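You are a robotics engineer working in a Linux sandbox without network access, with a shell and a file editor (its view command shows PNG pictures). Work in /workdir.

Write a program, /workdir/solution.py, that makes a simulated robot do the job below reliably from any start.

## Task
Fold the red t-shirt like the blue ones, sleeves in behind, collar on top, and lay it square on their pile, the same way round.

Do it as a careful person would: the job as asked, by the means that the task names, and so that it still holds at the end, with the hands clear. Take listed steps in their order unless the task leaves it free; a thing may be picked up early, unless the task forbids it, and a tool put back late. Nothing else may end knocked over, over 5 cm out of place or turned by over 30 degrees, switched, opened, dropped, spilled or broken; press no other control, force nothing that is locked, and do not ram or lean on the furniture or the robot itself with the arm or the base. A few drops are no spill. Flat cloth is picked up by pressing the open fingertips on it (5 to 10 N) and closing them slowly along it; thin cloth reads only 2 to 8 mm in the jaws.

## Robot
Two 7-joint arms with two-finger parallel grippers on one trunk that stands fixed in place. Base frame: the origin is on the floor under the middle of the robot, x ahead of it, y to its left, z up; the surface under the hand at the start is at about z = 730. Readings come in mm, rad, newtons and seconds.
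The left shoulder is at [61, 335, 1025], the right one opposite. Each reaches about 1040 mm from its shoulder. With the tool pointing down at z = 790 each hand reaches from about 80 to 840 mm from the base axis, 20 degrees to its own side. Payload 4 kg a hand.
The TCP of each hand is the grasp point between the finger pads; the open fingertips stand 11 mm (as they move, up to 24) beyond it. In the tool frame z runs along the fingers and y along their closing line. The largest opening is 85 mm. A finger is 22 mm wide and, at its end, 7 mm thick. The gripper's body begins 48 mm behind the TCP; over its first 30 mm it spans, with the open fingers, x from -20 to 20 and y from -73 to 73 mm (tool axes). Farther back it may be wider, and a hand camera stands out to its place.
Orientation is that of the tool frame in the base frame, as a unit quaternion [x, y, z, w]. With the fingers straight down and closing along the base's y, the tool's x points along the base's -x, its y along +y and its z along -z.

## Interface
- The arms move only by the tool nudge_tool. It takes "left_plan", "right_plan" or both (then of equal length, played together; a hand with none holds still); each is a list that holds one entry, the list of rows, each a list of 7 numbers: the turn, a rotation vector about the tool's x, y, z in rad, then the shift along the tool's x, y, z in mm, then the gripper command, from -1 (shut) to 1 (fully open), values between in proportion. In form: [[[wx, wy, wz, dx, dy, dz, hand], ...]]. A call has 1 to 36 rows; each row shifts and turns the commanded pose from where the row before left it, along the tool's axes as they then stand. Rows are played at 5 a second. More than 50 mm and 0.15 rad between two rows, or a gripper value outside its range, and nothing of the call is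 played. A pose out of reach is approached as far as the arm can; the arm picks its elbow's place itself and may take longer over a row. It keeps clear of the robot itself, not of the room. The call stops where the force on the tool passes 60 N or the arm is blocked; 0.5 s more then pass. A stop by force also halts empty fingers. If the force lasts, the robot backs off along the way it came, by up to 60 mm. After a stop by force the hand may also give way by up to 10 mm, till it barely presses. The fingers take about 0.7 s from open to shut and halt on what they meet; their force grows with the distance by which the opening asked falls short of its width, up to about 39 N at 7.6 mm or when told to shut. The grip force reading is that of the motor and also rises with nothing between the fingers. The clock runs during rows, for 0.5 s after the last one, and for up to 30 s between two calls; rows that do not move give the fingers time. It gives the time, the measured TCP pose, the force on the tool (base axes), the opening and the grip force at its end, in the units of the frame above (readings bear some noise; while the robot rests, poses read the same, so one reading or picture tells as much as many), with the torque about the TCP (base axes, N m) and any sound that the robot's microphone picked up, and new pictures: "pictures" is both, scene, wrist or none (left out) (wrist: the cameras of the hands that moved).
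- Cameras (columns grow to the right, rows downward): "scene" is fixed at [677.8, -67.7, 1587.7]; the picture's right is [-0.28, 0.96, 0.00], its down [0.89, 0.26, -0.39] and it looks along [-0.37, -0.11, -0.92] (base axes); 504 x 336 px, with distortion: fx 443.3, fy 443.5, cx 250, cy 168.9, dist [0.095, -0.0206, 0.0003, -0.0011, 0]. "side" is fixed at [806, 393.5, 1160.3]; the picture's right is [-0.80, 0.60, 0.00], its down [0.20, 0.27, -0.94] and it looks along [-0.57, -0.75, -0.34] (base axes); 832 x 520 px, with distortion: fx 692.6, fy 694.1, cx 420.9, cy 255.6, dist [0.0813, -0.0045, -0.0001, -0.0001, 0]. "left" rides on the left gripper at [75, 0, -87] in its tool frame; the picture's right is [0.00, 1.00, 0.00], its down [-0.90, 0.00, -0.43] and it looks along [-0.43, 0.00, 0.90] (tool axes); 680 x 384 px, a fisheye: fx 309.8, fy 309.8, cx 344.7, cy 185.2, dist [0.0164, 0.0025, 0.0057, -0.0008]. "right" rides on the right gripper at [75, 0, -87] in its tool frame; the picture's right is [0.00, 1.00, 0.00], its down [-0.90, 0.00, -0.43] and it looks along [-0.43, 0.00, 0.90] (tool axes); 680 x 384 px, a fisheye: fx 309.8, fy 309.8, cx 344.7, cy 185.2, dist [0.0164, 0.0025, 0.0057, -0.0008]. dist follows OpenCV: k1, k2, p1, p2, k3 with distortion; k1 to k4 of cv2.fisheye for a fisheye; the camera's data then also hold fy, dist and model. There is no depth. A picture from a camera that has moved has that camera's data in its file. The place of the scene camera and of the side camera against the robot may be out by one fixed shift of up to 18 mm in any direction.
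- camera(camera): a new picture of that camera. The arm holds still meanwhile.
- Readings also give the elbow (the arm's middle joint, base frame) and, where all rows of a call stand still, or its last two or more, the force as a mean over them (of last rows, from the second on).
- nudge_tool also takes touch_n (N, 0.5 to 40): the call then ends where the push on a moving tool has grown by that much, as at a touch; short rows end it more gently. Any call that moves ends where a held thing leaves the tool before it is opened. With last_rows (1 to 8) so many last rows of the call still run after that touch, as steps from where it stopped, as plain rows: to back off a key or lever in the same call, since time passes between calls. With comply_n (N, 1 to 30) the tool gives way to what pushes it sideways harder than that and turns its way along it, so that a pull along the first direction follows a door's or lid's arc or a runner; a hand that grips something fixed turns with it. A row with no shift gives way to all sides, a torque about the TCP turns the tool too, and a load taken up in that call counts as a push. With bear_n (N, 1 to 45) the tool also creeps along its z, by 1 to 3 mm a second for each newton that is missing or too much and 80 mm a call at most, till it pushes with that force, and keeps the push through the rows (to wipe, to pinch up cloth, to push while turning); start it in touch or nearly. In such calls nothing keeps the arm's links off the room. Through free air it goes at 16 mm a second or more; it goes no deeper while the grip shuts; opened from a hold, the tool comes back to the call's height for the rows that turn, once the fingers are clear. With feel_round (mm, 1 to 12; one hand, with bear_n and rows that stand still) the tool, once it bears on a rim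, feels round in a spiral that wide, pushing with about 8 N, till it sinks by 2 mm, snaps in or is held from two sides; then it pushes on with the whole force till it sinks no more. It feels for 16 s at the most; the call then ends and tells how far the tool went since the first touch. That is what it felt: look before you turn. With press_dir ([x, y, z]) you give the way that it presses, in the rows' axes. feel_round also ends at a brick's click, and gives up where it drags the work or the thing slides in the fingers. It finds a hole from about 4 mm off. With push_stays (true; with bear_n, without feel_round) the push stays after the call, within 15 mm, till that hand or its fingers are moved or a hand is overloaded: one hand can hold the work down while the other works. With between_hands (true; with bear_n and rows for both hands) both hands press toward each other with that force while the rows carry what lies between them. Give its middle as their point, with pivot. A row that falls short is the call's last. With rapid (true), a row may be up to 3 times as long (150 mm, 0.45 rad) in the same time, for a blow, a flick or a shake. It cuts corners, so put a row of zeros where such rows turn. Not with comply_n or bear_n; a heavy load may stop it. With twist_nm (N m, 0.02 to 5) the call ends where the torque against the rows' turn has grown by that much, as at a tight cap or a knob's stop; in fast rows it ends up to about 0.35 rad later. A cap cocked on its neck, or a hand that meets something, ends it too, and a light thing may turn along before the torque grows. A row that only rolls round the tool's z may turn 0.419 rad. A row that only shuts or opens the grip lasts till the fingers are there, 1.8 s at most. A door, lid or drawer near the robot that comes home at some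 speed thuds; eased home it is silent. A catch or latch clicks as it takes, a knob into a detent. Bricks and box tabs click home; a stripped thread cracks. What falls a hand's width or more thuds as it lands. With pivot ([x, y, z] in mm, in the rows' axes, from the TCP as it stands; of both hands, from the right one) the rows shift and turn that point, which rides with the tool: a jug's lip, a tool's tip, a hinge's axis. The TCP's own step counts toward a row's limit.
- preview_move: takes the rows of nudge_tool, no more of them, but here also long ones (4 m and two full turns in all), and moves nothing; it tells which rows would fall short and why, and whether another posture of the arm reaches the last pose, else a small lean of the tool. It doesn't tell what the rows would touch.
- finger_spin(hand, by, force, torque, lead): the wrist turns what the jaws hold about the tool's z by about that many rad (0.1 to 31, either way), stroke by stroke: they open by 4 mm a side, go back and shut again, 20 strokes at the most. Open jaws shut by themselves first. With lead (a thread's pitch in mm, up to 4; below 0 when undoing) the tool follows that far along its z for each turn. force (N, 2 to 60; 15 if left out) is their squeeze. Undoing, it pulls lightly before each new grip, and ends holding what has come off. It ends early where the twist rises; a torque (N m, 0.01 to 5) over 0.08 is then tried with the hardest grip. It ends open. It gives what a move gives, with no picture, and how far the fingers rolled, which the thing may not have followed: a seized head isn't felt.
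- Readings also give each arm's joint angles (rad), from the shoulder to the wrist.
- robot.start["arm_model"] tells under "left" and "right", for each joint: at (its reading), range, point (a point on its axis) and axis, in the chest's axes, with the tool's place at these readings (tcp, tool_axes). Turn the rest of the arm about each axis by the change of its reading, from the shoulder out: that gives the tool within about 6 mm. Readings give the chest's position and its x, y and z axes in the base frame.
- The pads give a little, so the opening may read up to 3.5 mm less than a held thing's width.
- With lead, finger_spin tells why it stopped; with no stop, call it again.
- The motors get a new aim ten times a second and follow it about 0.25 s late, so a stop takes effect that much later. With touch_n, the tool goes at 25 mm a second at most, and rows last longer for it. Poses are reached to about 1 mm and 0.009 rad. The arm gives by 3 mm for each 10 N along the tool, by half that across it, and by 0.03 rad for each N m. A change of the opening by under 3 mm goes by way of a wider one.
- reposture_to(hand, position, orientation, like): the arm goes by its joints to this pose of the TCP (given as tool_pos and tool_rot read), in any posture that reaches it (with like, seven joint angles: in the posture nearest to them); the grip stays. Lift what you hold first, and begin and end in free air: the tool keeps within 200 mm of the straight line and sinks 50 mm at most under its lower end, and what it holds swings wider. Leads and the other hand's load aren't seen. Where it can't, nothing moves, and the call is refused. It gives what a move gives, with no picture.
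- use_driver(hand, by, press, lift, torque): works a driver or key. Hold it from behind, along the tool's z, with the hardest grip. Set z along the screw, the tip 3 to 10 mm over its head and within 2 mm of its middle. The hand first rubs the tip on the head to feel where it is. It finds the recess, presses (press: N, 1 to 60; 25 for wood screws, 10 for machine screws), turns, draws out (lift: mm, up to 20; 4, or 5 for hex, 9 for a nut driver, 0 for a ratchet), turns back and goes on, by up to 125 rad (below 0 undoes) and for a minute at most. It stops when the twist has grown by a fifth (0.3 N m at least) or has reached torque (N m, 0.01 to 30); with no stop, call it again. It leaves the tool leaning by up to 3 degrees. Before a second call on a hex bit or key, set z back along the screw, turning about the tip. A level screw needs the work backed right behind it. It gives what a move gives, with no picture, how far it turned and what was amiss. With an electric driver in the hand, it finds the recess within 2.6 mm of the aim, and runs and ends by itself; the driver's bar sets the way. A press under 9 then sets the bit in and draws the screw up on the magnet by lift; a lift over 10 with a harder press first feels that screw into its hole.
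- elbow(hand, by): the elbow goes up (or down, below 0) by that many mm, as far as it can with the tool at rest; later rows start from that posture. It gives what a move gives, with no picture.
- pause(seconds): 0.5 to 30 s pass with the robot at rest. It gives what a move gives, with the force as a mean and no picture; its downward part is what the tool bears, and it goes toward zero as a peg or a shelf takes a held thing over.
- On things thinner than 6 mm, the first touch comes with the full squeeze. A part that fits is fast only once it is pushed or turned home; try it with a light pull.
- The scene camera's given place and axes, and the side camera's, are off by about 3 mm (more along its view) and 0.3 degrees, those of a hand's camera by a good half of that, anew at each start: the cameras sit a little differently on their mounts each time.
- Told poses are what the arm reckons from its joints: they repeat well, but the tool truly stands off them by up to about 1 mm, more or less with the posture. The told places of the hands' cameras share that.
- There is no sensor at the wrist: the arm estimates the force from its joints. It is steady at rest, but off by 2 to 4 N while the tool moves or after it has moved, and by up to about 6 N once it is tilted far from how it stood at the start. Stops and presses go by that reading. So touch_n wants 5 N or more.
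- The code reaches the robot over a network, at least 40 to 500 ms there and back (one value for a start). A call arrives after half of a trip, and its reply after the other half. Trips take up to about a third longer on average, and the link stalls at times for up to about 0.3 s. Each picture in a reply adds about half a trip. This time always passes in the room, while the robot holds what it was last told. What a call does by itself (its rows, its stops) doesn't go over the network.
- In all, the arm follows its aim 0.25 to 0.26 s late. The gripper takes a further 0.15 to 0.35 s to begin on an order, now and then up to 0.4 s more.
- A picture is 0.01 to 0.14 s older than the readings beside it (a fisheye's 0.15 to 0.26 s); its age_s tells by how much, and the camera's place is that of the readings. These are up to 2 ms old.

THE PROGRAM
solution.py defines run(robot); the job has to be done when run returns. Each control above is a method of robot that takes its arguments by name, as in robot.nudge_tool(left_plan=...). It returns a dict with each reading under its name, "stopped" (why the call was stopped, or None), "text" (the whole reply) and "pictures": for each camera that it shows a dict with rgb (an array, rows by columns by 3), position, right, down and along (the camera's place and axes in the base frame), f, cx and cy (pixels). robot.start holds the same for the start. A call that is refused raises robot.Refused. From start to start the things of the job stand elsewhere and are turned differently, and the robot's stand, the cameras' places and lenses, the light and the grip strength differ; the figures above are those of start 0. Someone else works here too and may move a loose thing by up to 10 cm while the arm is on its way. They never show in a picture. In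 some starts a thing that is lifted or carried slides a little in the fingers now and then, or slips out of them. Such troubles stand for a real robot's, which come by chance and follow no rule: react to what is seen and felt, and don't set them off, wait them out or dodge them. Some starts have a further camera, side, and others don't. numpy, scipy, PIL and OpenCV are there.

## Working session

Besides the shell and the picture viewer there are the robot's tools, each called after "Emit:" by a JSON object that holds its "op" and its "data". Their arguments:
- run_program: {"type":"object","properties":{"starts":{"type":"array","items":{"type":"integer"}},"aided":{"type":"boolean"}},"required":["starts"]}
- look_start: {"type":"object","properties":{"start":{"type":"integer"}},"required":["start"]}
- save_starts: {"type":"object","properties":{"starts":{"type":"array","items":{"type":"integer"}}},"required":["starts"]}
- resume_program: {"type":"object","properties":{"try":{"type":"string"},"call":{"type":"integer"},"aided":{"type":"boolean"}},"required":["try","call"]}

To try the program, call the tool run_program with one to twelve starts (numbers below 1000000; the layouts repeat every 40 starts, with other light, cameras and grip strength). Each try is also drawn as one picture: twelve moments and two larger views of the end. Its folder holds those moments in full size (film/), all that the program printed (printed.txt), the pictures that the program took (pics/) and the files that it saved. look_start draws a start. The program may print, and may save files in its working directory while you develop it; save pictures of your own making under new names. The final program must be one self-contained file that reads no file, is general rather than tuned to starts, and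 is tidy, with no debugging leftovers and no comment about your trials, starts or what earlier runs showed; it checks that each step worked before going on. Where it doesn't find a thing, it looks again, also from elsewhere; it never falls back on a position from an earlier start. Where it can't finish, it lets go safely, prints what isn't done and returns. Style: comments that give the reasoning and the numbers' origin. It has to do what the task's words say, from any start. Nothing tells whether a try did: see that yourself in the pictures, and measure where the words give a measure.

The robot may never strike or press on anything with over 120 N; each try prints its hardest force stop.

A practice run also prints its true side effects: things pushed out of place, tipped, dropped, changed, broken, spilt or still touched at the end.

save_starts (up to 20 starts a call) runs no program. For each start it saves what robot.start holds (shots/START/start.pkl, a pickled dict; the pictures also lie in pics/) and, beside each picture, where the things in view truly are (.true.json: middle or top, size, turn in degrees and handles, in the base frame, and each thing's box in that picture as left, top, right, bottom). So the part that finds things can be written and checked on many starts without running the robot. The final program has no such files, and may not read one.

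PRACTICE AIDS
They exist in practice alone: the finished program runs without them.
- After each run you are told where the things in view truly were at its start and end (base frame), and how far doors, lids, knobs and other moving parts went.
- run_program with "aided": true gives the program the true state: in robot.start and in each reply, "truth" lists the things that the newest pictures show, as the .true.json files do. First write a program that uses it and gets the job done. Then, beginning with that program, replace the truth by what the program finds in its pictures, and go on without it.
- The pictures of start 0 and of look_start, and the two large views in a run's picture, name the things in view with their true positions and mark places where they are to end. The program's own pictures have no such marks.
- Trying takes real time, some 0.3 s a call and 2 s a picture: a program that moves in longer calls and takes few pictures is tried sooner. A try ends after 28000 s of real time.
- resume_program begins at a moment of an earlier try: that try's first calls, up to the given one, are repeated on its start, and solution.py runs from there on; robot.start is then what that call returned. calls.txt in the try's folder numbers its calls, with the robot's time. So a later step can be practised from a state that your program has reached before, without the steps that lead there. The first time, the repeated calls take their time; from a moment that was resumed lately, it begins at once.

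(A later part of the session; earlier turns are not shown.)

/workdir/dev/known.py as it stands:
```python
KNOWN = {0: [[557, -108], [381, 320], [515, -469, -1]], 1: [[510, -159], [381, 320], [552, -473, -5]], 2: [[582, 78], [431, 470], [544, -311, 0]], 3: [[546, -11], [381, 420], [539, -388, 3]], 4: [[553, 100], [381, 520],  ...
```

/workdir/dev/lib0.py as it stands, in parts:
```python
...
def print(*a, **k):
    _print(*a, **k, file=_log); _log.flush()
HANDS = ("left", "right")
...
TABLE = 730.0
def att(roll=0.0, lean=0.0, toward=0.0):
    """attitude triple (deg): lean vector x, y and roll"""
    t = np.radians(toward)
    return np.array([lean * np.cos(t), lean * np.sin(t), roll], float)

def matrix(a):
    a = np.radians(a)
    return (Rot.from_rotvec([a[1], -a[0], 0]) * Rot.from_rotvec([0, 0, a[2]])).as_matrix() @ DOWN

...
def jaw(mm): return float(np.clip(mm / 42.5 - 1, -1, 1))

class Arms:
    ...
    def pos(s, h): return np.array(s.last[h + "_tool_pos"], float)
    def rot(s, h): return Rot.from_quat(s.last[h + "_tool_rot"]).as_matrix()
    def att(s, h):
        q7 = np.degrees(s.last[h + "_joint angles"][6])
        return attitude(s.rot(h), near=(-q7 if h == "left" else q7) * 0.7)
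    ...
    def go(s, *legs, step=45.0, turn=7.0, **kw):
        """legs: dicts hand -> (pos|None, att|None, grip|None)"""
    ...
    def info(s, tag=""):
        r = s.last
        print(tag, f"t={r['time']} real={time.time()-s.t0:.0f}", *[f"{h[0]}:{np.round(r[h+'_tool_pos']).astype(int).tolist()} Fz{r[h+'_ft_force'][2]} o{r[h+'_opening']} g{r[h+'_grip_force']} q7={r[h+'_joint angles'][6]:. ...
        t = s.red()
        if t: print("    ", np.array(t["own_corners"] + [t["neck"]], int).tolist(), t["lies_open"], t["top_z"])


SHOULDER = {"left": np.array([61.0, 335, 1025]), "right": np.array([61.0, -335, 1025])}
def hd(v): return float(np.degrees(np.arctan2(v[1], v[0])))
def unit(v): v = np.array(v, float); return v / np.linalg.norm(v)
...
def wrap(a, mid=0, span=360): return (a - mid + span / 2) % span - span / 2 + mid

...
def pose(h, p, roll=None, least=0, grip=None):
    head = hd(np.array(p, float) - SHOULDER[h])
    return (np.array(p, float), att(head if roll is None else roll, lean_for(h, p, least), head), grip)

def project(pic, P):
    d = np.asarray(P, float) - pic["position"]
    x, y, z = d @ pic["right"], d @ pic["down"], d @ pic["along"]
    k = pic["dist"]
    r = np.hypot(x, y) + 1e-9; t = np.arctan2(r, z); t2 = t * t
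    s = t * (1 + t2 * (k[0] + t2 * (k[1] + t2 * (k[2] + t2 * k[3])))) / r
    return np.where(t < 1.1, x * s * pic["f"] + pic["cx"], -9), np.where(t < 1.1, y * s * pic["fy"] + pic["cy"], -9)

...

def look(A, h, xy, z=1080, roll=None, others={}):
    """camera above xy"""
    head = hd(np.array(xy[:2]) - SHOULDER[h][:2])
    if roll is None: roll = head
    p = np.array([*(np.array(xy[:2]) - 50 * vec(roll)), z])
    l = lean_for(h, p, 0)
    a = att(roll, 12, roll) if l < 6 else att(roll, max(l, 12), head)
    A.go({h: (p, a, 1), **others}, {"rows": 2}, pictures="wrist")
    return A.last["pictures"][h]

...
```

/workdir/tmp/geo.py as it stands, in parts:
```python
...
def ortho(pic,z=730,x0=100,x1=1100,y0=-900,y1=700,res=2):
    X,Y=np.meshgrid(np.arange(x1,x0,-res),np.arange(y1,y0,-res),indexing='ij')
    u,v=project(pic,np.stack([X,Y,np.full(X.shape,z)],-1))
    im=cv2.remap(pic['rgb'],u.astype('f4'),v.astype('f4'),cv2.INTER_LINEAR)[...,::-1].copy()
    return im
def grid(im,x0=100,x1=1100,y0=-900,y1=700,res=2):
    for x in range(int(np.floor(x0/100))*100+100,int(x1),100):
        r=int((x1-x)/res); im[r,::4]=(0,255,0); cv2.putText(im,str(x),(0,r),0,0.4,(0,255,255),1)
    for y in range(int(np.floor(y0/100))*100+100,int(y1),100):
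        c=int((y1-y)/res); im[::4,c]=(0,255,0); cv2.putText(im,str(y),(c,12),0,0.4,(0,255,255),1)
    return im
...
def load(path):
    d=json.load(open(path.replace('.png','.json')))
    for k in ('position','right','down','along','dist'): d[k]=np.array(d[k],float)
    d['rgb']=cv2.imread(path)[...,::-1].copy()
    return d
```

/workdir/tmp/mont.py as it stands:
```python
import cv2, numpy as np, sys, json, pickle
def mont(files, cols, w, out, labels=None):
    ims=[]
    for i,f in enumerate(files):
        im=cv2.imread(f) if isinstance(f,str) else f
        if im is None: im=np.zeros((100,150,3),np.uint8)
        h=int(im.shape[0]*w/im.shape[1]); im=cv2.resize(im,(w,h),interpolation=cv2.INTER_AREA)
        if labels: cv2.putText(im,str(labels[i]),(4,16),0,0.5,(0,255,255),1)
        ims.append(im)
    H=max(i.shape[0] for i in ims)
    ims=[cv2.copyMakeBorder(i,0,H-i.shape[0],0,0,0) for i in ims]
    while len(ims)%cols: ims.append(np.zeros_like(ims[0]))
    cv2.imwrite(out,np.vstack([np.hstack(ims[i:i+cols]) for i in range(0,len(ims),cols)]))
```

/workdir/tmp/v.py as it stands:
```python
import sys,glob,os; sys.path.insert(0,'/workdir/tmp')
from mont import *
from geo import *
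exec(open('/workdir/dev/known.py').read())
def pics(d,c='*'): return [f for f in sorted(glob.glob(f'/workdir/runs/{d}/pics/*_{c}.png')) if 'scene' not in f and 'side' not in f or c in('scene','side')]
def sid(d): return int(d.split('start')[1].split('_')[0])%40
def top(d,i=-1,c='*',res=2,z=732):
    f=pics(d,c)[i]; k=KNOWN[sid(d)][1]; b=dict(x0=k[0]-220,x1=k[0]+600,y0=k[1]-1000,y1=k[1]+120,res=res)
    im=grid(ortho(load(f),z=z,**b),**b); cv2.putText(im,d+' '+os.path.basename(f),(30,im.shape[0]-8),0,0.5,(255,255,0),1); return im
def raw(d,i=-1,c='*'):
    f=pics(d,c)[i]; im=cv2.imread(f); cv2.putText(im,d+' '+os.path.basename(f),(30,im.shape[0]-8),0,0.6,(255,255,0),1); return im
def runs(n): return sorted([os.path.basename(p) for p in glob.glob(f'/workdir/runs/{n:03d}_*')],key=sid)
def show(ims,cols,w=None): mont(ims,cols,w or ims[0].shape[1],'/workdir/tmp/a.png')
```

View /workdir/tmp/a.png

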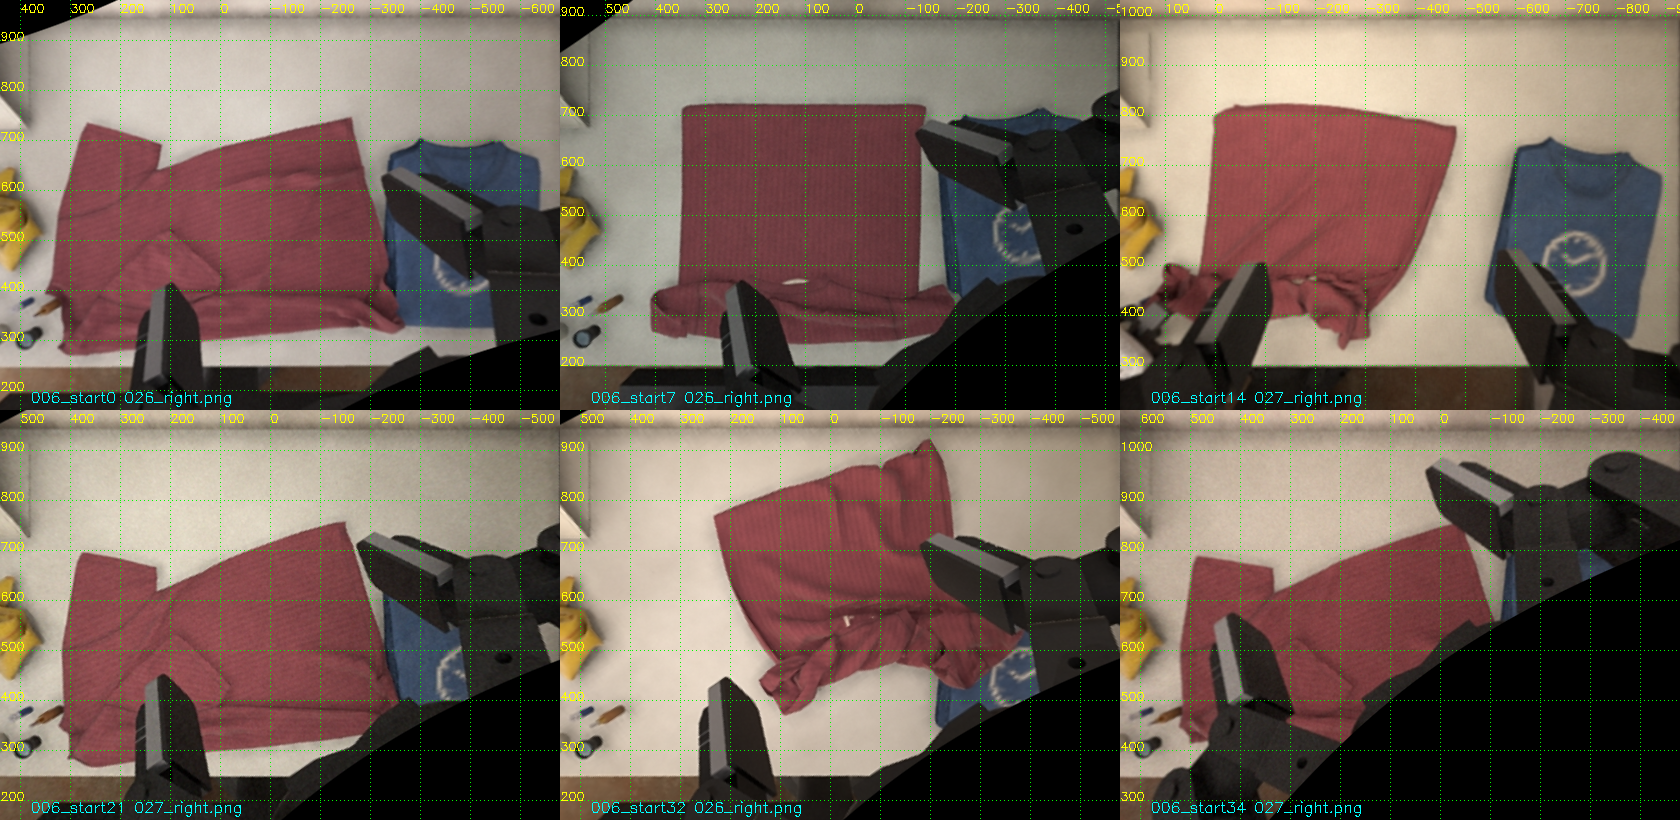

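```bash
cd /workdir; python3 - <<'E'
exec(open('tmp/v.py').read())
acc=[]
for i in range(40):
    for c in ['left','right']:
        p=load(f'shots/{i}/pics/000_{c}.png'); g=p['rgb'].astype(float).mean(2); acc.append(g/np.percentile(g,90))
        if i<3: print(p['f'],p['cx'],p['cy'],p['dist'])
m=np.percentile(acc,85,axis=0)
im=cv2.cvtColor((np.clip(m,0,1)*255).astype('u1'),cv2.COLOR_GRAY2BGR)
mk=(m<0.62).astype('u1'); cs,_=cv2.findContours(mk,cv2.RETR_EXTERNAL,cv2.CHAIN_APPROX_NONE)
for c in cs:
    if cv2.contourArea(c)>300: print(cv2.approxPolyDP(c,3,True)[:,0].tolist())
print(set((load(f'shots/{i}/pics/000_left.png')['cx'],load(f'shots/{i}/pics/000_right.png')['cy']) for i in range(40)))
E
cat runs/006_start7/calls.txt | tail -5; grep -h -E "STOP|short| > " runs/006_*/log.txt | cut -c1-150 | sort | uniq -c | sort -rn | head -20
```

```text
309.8 344.7 185.2 [ 0.0164  0.0025  0.0057 -0.0008]
309.8 344.7 185.2 [ 0.0164  0.0025  0.0057 -0.0008]
309.8 344.7 185.2 [ 0.0164  0.0025  0.0057 -0.0008]
309.8 344.7 185.2 [ 0.0164  0.0025  0.0057 -0.0008]
309.8 344.7 185.2 [ 0.0164  0.0025  0.0057 -0.0008]
309.8 344.7 185.2 [ 0.0164  0.0025  0.0057 -0.0008]
[[264, 383], [429, 383], [401, 371], [354, 380], [286, 371]]
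[[679, 316], [644, 383], [679, 383]]
[[0, 285], [0, 383], [45, 383], [16, 331]]
[[454, 234], [448, 271], [469, 328], [483, 340], [461, 383], [508, 383], [517, 361], [524, 356], [536, 365], [541, 383], [626, 383], [595, 319], [579, 301], [567, 301], [558, 308], [535, 304], [511, 286], [485, 246], [469, 233]]
[[234, 232], [219, 232], [201, 247], [177, 286], [151, 306], [134, 309], [119, 300], [106, 303], [63, 383], [147, 383], [154, 361], [163, 355], [173, 362], [181, 383], [229, 383], [206, 337], [218, 330], [239, 274], [240, 256]]
[[179, 117], [178, 141], [190, 160], [198, 160], [195, 145], [210, 149], [205, 160], [209, 163], [209, 156], [213, 160], [221, 156], [226, 159], [224, 154], [233, 151], [227, 153], [226, 146], [236, 147], [244, 139], [239, 137], [235, 142], [236, 135], [226, 122], [225, 131], [220, 137], [216, 135], [222, 124], [212, 123], [216, 108], [211, 109], [210, 116], [201, 103], [202, 117], [207, 113], [208, 116], [197, 127], [196, 111], [195, 120], [187, 121], [185, 114]]
[[652, 0], [679, 55], [679, 0]]
[[37, 0], [0, 0], [0, 85], [14, 44]]
{(344.7, 185.2)}
15 68.8 s nudge_tool
16 73.5 s nudge_tool
17 79.2 s nudge_tool
18 83.1 s nudge_tool
19 86.3 s nudge_tool
      1   short right 8 [ 646.  310. 1560.] [ 645.2  313.3 1552.7]
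      1   short right 8 [ 546.  210. 1560.] [ 548.5  213.  1552.9]
      1   short right 258 [ 726. -300. 1330.] [ 558.9 -171.1 1182.4]
      1   short right 25 [ 626.08077417 -302.84093155 1280.        ] [ 624.1 -328.  1282.2]
      1   short right 183 [ 376. -270.  850.] [ 513.1 -279.9  971.1]
      1   short right 16 [ 776. -620. 1400.] [ 779.9 -604.9 1396.4]
      1   short right 154 [ 426. -620. 1000.] [ 421.8 -609.5  846.5]
      1   short left 535 [ 726.  400. 1330.] [493.1 221.7 882.6]
      1   short left 340 [ 300.  210. 1100.] [430.5   7.7 859.2]
      1   short left 184 [376. 370. 850.] [514.  381.7 971.6]
      1   short left 16 [ 776.   20. 1400.] [ 774.4    4.2 1397.3]
      1   short left 10 [ 726.  370. 1400.] [ 727.4  360.1 1400.5]
      1   STOP nudge_tool stopped in row 6 (left hand): the held thing left the tool; the commanded pose is now the measured one
      1   STOP nudge_tool stopped in row 22 (left hand): the held thing left the tool; the commanded pose is now the measured one
      1   STOP nudge_tool stopped in row 20 (left hand): the held thing left the tool; the commanded pose is now the measured one
      1    > stopped in row 6 (left hand): the held thing left the tool; the commanded pose is now the measured one
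      1    > stopped in row 22 (left hand): the held thing left the tool; the commanded pose is now the measured one
      1    > stopped in row 20 (left hand): the held thing left the tool; the commanded pose is now the measured one
      1    > right hand out of reach, approached as far as the arm can: row 1 (row 1: the arm can't take that pose from this posture; short by 0.0 mm and 0.07
      1    > left hand out of reach, approached as far as the arm can: row 1 (row 1: the arm can't take that pose from this posture; short by 0.0 mm and 0.07 
```

```bash
cd /workdir; python3 - <<'E'
s=open('dev/lib0.py').read()
s=s[:s.index('def look(')]+'''
def reachable(h, p, a, most=705):
    z = matrix(a)[:, 2]
    w = np.array(p, float) - 310 * z - SHOULDER[h]
    n = np.linalg.norm(w)
    if not 270 < n < most: return False
    u = w / n; up = unit(np.array([0, 0, 1.0]) - u * u[2])
    k = (n * n + 421 ** 2 - 314 ** 2) / (2 * n)
    elbow = k * u + np.sqrt(421 ** 2 - k * k) * up
    return unit(w - elbow) @ z > np.cos(np.radians(106))

def aim(h, xy, dist=450):
    T = np.array([*xy[:2], TABLE])
    head = hd(T - SHOULDER[h])
    for l in range(13, 80, 3):
        a = att(head, l, head)
        p = T - dist * matrix(att(head, l - 13, head))[:, 2] - matrix(a) @ [75, 0, -87]
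        if reachable(h, p, a): break
    return p, a, 1

OWN = np.zeros((384, 680), np.uint8)
for sgn in (1, -1):
    cv2.fillPoly(OWN, [np.int32([[344.7 + sgn * x, y] for x, y in [(103, 226), (130, 226), (172, 280), (195, 297), (243, 293), (258, 315), (292, 384), (0, 384), (0, 364), (64, 364), (100, 380), (124, 342), (96, 272)]])], 1)

def balanced(pic):
    """log colours against the white table: brightness, red, blue"""
    l = np.log(cv2.GaussianBlur(pic["rgb"].astype(np.float32), (0, 0), 0.6) + 4)
    a, b = l[..., 0] - l[..., 1], l[..., 2] - l[..., 1]
    t = (l[..., 1] > np.percentile(l[..., 1], 80)) & (abs(a) < 0.25)
    return np.exp(l - np.median(l[t], axis=0)).astype(np.float32)

class Top:
    def __init__(s, box, res=2.0, z=TABLE + 3):
        s.box, s.res = box, res
        s.X, s.Y = np.meshgrid(np.arange(box[1], box[0], -res), np.arange(box[3], box[2], -res), indexing="ij")
        s.P = np.stack([s.X, s.Y, np.full(s.X.shape, z)], -1)
        s.w = np.zeros(s.X.shape, np.float32); s.sum = np.zeros((*s.X.shape, 3), np.float32)
    def add(s, pic):
        u, v = (c.astype("f4") for c in project(pic, s.P))
        clear = cv2.distanceTransform(np.pad(1 - OWN, 1), cv2.DIST_L2, 3)[1:-1, 1:-1]
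        d = s.P - pic["position"]; n = np.linalg.norm(d, axis=-1)
        w = np.clip(cv2.remap(clear, u, v, cv2.INTER_LINEAR) / 12 - 0.15, 0, 1) ** 2 * (-d[..., 2] / n) ** 16 * (400 / n) ** 4
        s.sum += w[..., None] * cv2.remap(balanced(pic), u, v, cv2.INTER_LINEAR); s.w += w
        return s
    def rgb(s): return s.sum / np.maximum(s.w, 1e-20)[..., None]
    def red(s):
        l = np.log(s.rgb() + 1e-3)
        m = ((l[..., 0] - l[..., 1] > 0.27) & (l[..., 2] - l[..., 1] > -0.03)).astype(np.uint8)
        m = cv2.morphologyEx(m, cv2.MORPH_OPEN, np.ones((3, 3)))
        n, lab, st, _ = cv2.connectedComponentsWithStats(m)
        return lab == 1 + np.argmax(st[1:, 4]) if n > 1 else m > 0
    def points(s):
        m = s.red(); return np.stack([s.X[m], s.Y[m]], -1)
    def save(s, name):
        im = np.clip(s.rgb()[..., ::-1] * 220, 0, 255).astype(np.uint8)
        cv2.imwrite(f"top_{name}_{int(s.box[1])}_{int(s.box[3])}.png", im)

def look(A, h, xy, dist=400, others={}):
    A.go({h: aim(h, xy, dist), **others}, {"rows": 2}, pictures="wrist")
    return A.last["pictures"][h]

def survey(A, box, c, name, dx=160, dy=170, dist=470):
    top = Top(box)
    for x in (c[0] - dx, c[0] + dx):
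        A.go({"left": aim("left", [x, c[1] + dy], dist), "right": aim("right", [x, c[1] - dy], dist)}, {"rows": 2}, pictures="wrist")
        for h in HANDS: top.add(A.last["pictures"][h])
    top.save(name); A.info("survey " + name)
    return top

def pinch(A, spots, opening=45, force=8, rows=6, z0=TABLE, pic=False, above=90):
    """spots: hand -> (xy, roll)"""
    legs = [{}, {}]
    for h, (p, roll) in spots.items():
        head = hd(np.array(p[:2]) - SHOULDER[h][:2])
        roll = wrap(roll, head)
        if abs(roll - head) > 150: roll = wrap(roll + 180, head)
        _, a, _ = pose(h, [*p[:2], z0 + 30], roll)
        zt = matrix(a)[:, 2]
        base = np.array([*p[:2], z0]) - 22 * zt
        legs[0][h] = (base + [0, 0, above], a, jaw(opening)); legs[1][h] = (base + [0, 0, 9],)
    A.go(*legs, {"rows": 1}); A.info("above")
    seq = [{**{h: () for h in spots}, "rows": 3}]
    for i in range(1, rows + 1):
        seq.append({h: (A.pos(h) + 0.7 * (-1) ** i * A.rot(h)[:, 0], None, jaw(opening * (1 - i / rows))) for h in spots})
    seq += [{h: (A.pos(h) + 0.7 * (-1) ** (rows + i) * A.rot(h)[:, 0],) for h in spots} for i in (1, 2)]
    A.go(*seq, bear_n=force, pictures="wrist" if pic else None); A.info("shut")

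def release(A, hs, opening=35, up=100):
    A.go({h: (None, None, jaw(opening)) for h in hs}, {h: (A.pos(h) + [0, 0, up],) for h in hs}); A.info("released")

def ident(robot):
    c = [t for t in robot.start["truth"] if "red t" in t["name"]][0]["centre"]
    return min(KNOWN, key=lambda k: np.hypot(KNOWN[k][0][0] - c[0], KNOWN[k][0][1] - c[1]))
def both(x, y, z, half, roll=None, least=0):
    return {"left": pose("left", [x, y + half, z], roll, least), "right": pose("right", [x, y - half, z], roll, least)}
'''
open('dev/lib0.py','w').write(s)
E
cat > dev/e4.py <<'E'
def run(robot):
    A = Arms(robot); A.info("start")
    key = KNOWN[7][1]; xe, yc = key[0] - 135, key[1] - 310
    box = (xe - 60, xe + 700, yc - 700, yc + 400)
    P = survey(A, box, (xe + 330, yc - 60), "a").points()
    ql = P[np.argmax(P @ [1, 1])] + [-16, -28]; qr = P[np.argmax(P @ [1, -1])] + [-16, 28]
    print(ql, qr)
    pinch(A, {"left": (ql, 0), "right": (qr, 0)}, opening=35, pic=True)
    half = np.linalg.norm(ql - qr) / 2 - 12
    ym = yc - 55
    A.go(both(650, ym, 950, half, 0), both(480, ym, 1430, half, 0, 75), {"rows": 2}); A.info("hang")
    A.go(both(xe + 60, ym, 1440, half, 0, 75), both(xe + 60, ym, 1370, half, 0, 70), both(xe + 380, ym, 1080, half, 0, 40), both(xe + 640, ym, 790, half, 0, 10), both(xe + 655, ym, 762, half, 0, 10), step=35, pictures="wrist"); A.info("laid")
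    release(A, HANDS)
    survey(A, box, (xe + 330, ym), "b")
E
cat dev/known.py dev/lib0.py dev/e4.py > solution.py; python3 -m py_compile solution.py
```

```text
(no output)
```

Emit:
{"op": "resume_program", "data": {"try": "006_start7", "call": 19, "aided": true}}

```text
start 7: the program ran to its end; ended at 121 s after 9 calls; force stops 1, the hardest at 60 N; side effects: none; picture: runs/007_start7/film.png
truly, at the start (base frame, mm): red t-shirt middle [456.0, 30.0, 769.0], its own corners (two of the hem, then the upper outer ends) [[360.0, -61.0, 732.0], [418.0, -2.0, 732.0], [511.0, -12.0, 731.0], [312.0, 15.0, 731.0]], the middle of its top edge [520.0, 133.0, 732.0], 14% lying open; folded blue t-shirt middle [525.0, -317.0, 759.0], turned -83.0 degrees; folded blue t-shirt middle [540.0, -304.0, 739.0], turned -86.0 degrees; winding key middle [331.0, 470.0, 774.0], turned -90.0 degrees
truly, at the end (base frame, mm): red t-shirt middle [550.0, 112.0, 735.0], its own corners (two of the hem, then the upper outer ends) [[864.0, -110.0, 732.0], [853.0, 298.0, 732.0], [387.0, 329.0, 731.0], [395.0, -93.0, 731.0]], the middle of its top edge [241.0, 124.0, 732.0], 85% lying open; folded blue t-shirt middle [525.0, -317.0, 759.0], turned -83.0 degrees; folded blue t-shirt middle [540.0, -304.0, 739.0], turned -86.0 degrees
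```

```bash
cd /workdir; d=$(ls -d runs/* | tail -1); ls $d; cat $d/log.txt
```

```text
calls.txt
film
film.png
log.txt
pics
printed.txt
solution.py
top_a_896_560.png
top_b_896_560.png
start t=86.3 real=0 l:[300, 610, 1101] Fz1.4 o64.0 g0.1 q7=0.1 r:[538, 69, 1279] Fz0.9 o82.7 g0.0 q7=-0.1
     [[689, -141, 732], [689, 316, 732], [313, 352, 759], [311, -232, 749], [363, 129, 738]] 0.68 774.0
survey a t=92.1 real=10 l:[634, 275, 1098] Fz0.4 o83.2 g0.0 q7=0.0 r:[637, -89, 1098] Fz-1.2 o82.7 g0.1 q7=-0.1
     [[689, -141, 732], [689, 316, 732], [313, 352, 759], [311, -232, 749], [363, 129, 738]] 0.68 774.0
[702. 310.] [ 702. -110.]
above t=94.9 real=17 l:[702, 310, 761] Fz1.0 o35.3 g0.0 q7=-0.0 r:[702, -110, 762] Fz-0.8 o34.9 g0.0 q7=-0.4
     [[689, -141, 732], [690, 316, 732], [313, 352, 759], [311, -232, 749], [363, 129, 738]] 0.68 774.0
shut t=98.1 real=52 l:[704, 308, 758] Fz8.9 o6.7 g5.6 q7=-0.0 r:[704, -109, 758] Fz8.2 o6.1 g7.5 q7=-0.4
     [[692, -129, 731], [690, 309, 731], [314, 351, 759], [311, -232, 749], [364, 128, 739]] 0.67 774.0
hang t=102.6 real=103 l:[481, 302, 1425] Fz-1.6 o6.3 g4.3 q7=0.0 r:[482, -91, 1424] Fz-0.5 o4.8 g3.9 q7=-0.3
     [[543, -91, 1406], [517, 295, 1405], [507, 333, 898], [504, -107, 898], [479, 124, 790]] 0.12 1438.0
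  STOP nudge_tool stopped in row 35 (left hand): the force on the tool passed its limit at 60 N (the readings are from after the stop); the commanded pose is now the measured one
   > stops so far: 1, the hardest at 60 N
   > stopped in row 35 (left hand): the force on the tool passed its limit at 60 N (the readings are from after the stop); the commanded pose is now the measured one
  short left 10 [851. 303. 762.] [848.7 301.3 771.5]
laid t=110.6 real=218 l:[849, 301, 772] Fz0.4 o6.3 g4.1 q7=-0.0 r:[851, -94, 763] Fz2.7 o3.1 g36.5 q7=-0.3
     [[868, -104, 731], [853, 296, 732], [387, 329, 731], [395, -93, 731], [241, 123, 732]] 0.84 768.0
   > stops so far: 1, the hardest at 60 N
released t=113.5 real=248 l:[850, 302, 874] Fz0.3 o35.3 g0.0 q7=-0.0 r:[850, -94, 861] Fz-0.5 o35.3 g0.0 q7=-0.3
     [[864, -110, 732], [853, 298, 732], [387, 329, 731], [395, -93, 731], [241, 124, 732]] 0.85 768.0
   > stops so far: 1, the hardest at 60 N
   > stops so far: 1, the hardest at 60 N
survey b t=120.8 real=260 l:[632, 280, 1099] Fz0.5 o85.3 g0.1 q7=0.0 r:[637, -85, 1099] Fz-0.6 o85.3 g0.1 q7=-0.0
     [[864, -110, 732], [853, 298, 732], [387, 329, 731], [395, -93, 731], [241, 124, 732]] 0.85 768.0
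```

```bash
cd /workdir; cat >> tmp/v.py <<'E'
def tops(d,name,scale=1.0,g=True):
    f=sorted(glob.glob(f'/workdir/runs/{d}/top_{name}_*.png'))
    if not f: return np.zeros((380,550,3),np.uint8)
    f=f[0]; x1,y1=map(int,f[:-4].split('_')[-2:]); im=cv2.imread(f); res=2/scale
    im=cv2.resize(im,None,fx=scale,fy=scale,interpolation=cv2.INTER_CUBIC if scale>1 else cv2.INTER_AREA)
    if g: grid(im,x0=x1-im.shape[0]*res+res,x1=x1,y0=y1-im.shape[1]*res+res,y1=y1,res=res)
    cv2.putText(im,d+' '+name,(30,im.shape[0]-8),0,0.5,(255,255,0),1); return im
E
python3 - <<'E'
exec(open('tmp/v.py').read())
show([tops('007_start7','a',1.4),tops('007_start7','b',1.4)],2)
E
```

```text
(no output)
```

View /workdir/tmp/a.png

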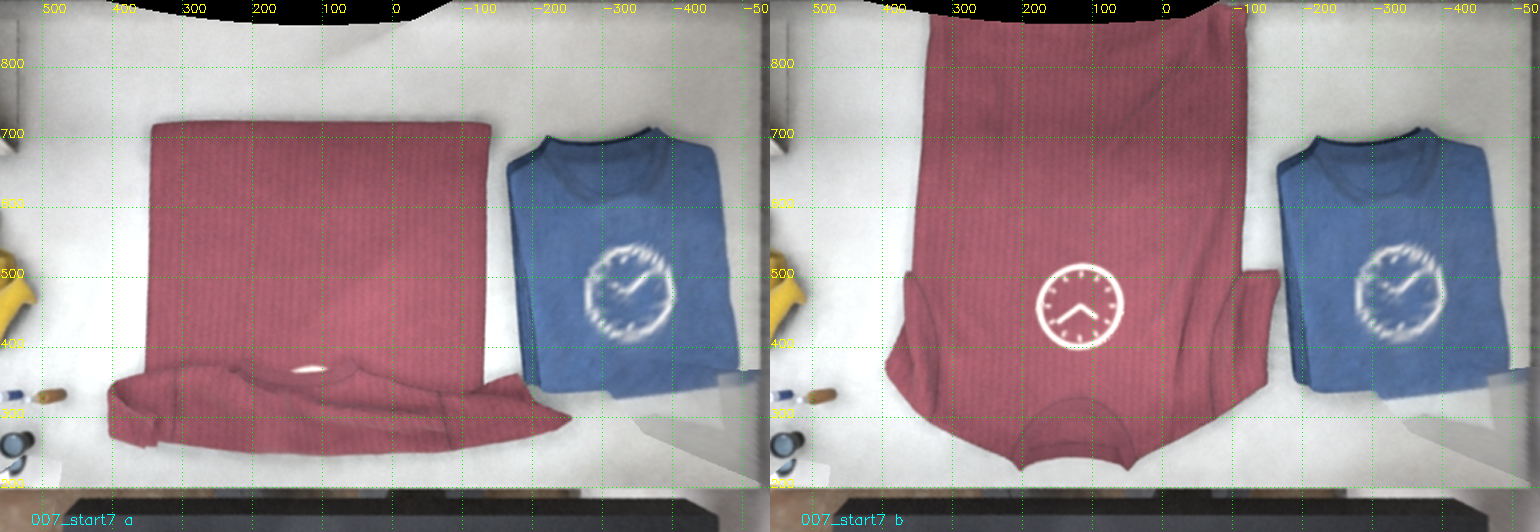

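```bash
cd /workdir; python3 - <<'E'
exec(open('tmp/v.py').read())
ims=[]
for d in ['006_start0','006_start21']:
    p=load(pics(d)[-1]); k=KNOWN[sid(d)][1]; b=dict(x0=k[0]-150,x1=k[0]+420,y0=k[1]-720,y1=k[1]+60,res=1)
    im=ortho(p,z=733,**b)
    l=np.log(im.astype(float)+4); m=((l[...,2]-l[...,1]>0.33)&(l[...,0]-l[...,1]>-0.08)).astype('u1')
    c=max(cv2.findContours(m,0,1)[0],key=len); a=cv2.approxPolyDP(c,4,True)[:,0]
    print([(int(b['x1']-y),int(b['y1']-x)) for x,y in a])
    ims.append(grid(im,**b))
show(ims,2)
im=cv2.imread('runs/007_start7/top_b_896_560.png'); l=np.log(im.astype(float)+1); m=((l[...,2]-l[...,1]>0.27)&(l[...,0]-l[...,1]>-0.03)).astype('u1')
c=max(cv2.findContours(m,0,1)[0],key=len); a=cv2.approxPolyDP(c,2,True)[:,0]; print([(int(896-2*y),int(560-2*x)) for x,y in a])
E
grep -A1 "^end" runs/006_start{0,21}/log.txt | grep '\[\['
```

```text
[(744, -261), (688, -7), (641, 120), (643, 128), (693, 122), (733, 265), (705, 279), (555, 322), (434, 333), (399, 347), (384, 321), (373, 316), (325, 310), (303, 312), (288, 321), (274, 302), (286, 170), (338, 159), (363, 142), (396, 136), (413, 99), (354, 51), (300, 43), (332, -276), (317, -340), (327, -363), (337, -365), (358, -350), (373, -354), (394, -348), (419, -330), (453, -337), (483, -332), (618, -288)]
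[(756, -148), (743, -82), (714, 6), (619, 222), (621, 229), (667, 232), (695, 374), (665, 388), (513, 414), (392, 410), (350, 420), (333, 401), (287, 402), (269, 351), (281, 269), (364, 268), (394, 252), (430, 251), (448, 228), (453, 211), (394, 153), (299, 135), (322, -104), (337, -191), (371, -218), (388, -250), (400, -259), (476, -230), (510, -226)]
[(886, -118), (892, -80), (870, -32), (862, 78), (862, 196), (876, 330), (510, 356), (498, 368), (438, 366), (380, 394), (352, 386), (300, 340), (242, 218), (226, 202), (240, 180), (246, 146), (242, 84), (228, 48), (244, 34), (294, -66), (350, -148), (426, -150), (504, -166), (510, -162), (508, -114), (514, -110), (722, -120)]
runs/006_start0/log.txt-     [[734, -263, 732], [354, -346, 772], [514, 123, 741], [714, 278, 732], [343, 305, 752]] 0.72 787.0
runs/006_start21/log.txt-     [[754, -152, 734], [362, -271, 777], [523, 205, 743], [672, 383, 737], [315, 390, 738]] 0.7 788.0
```

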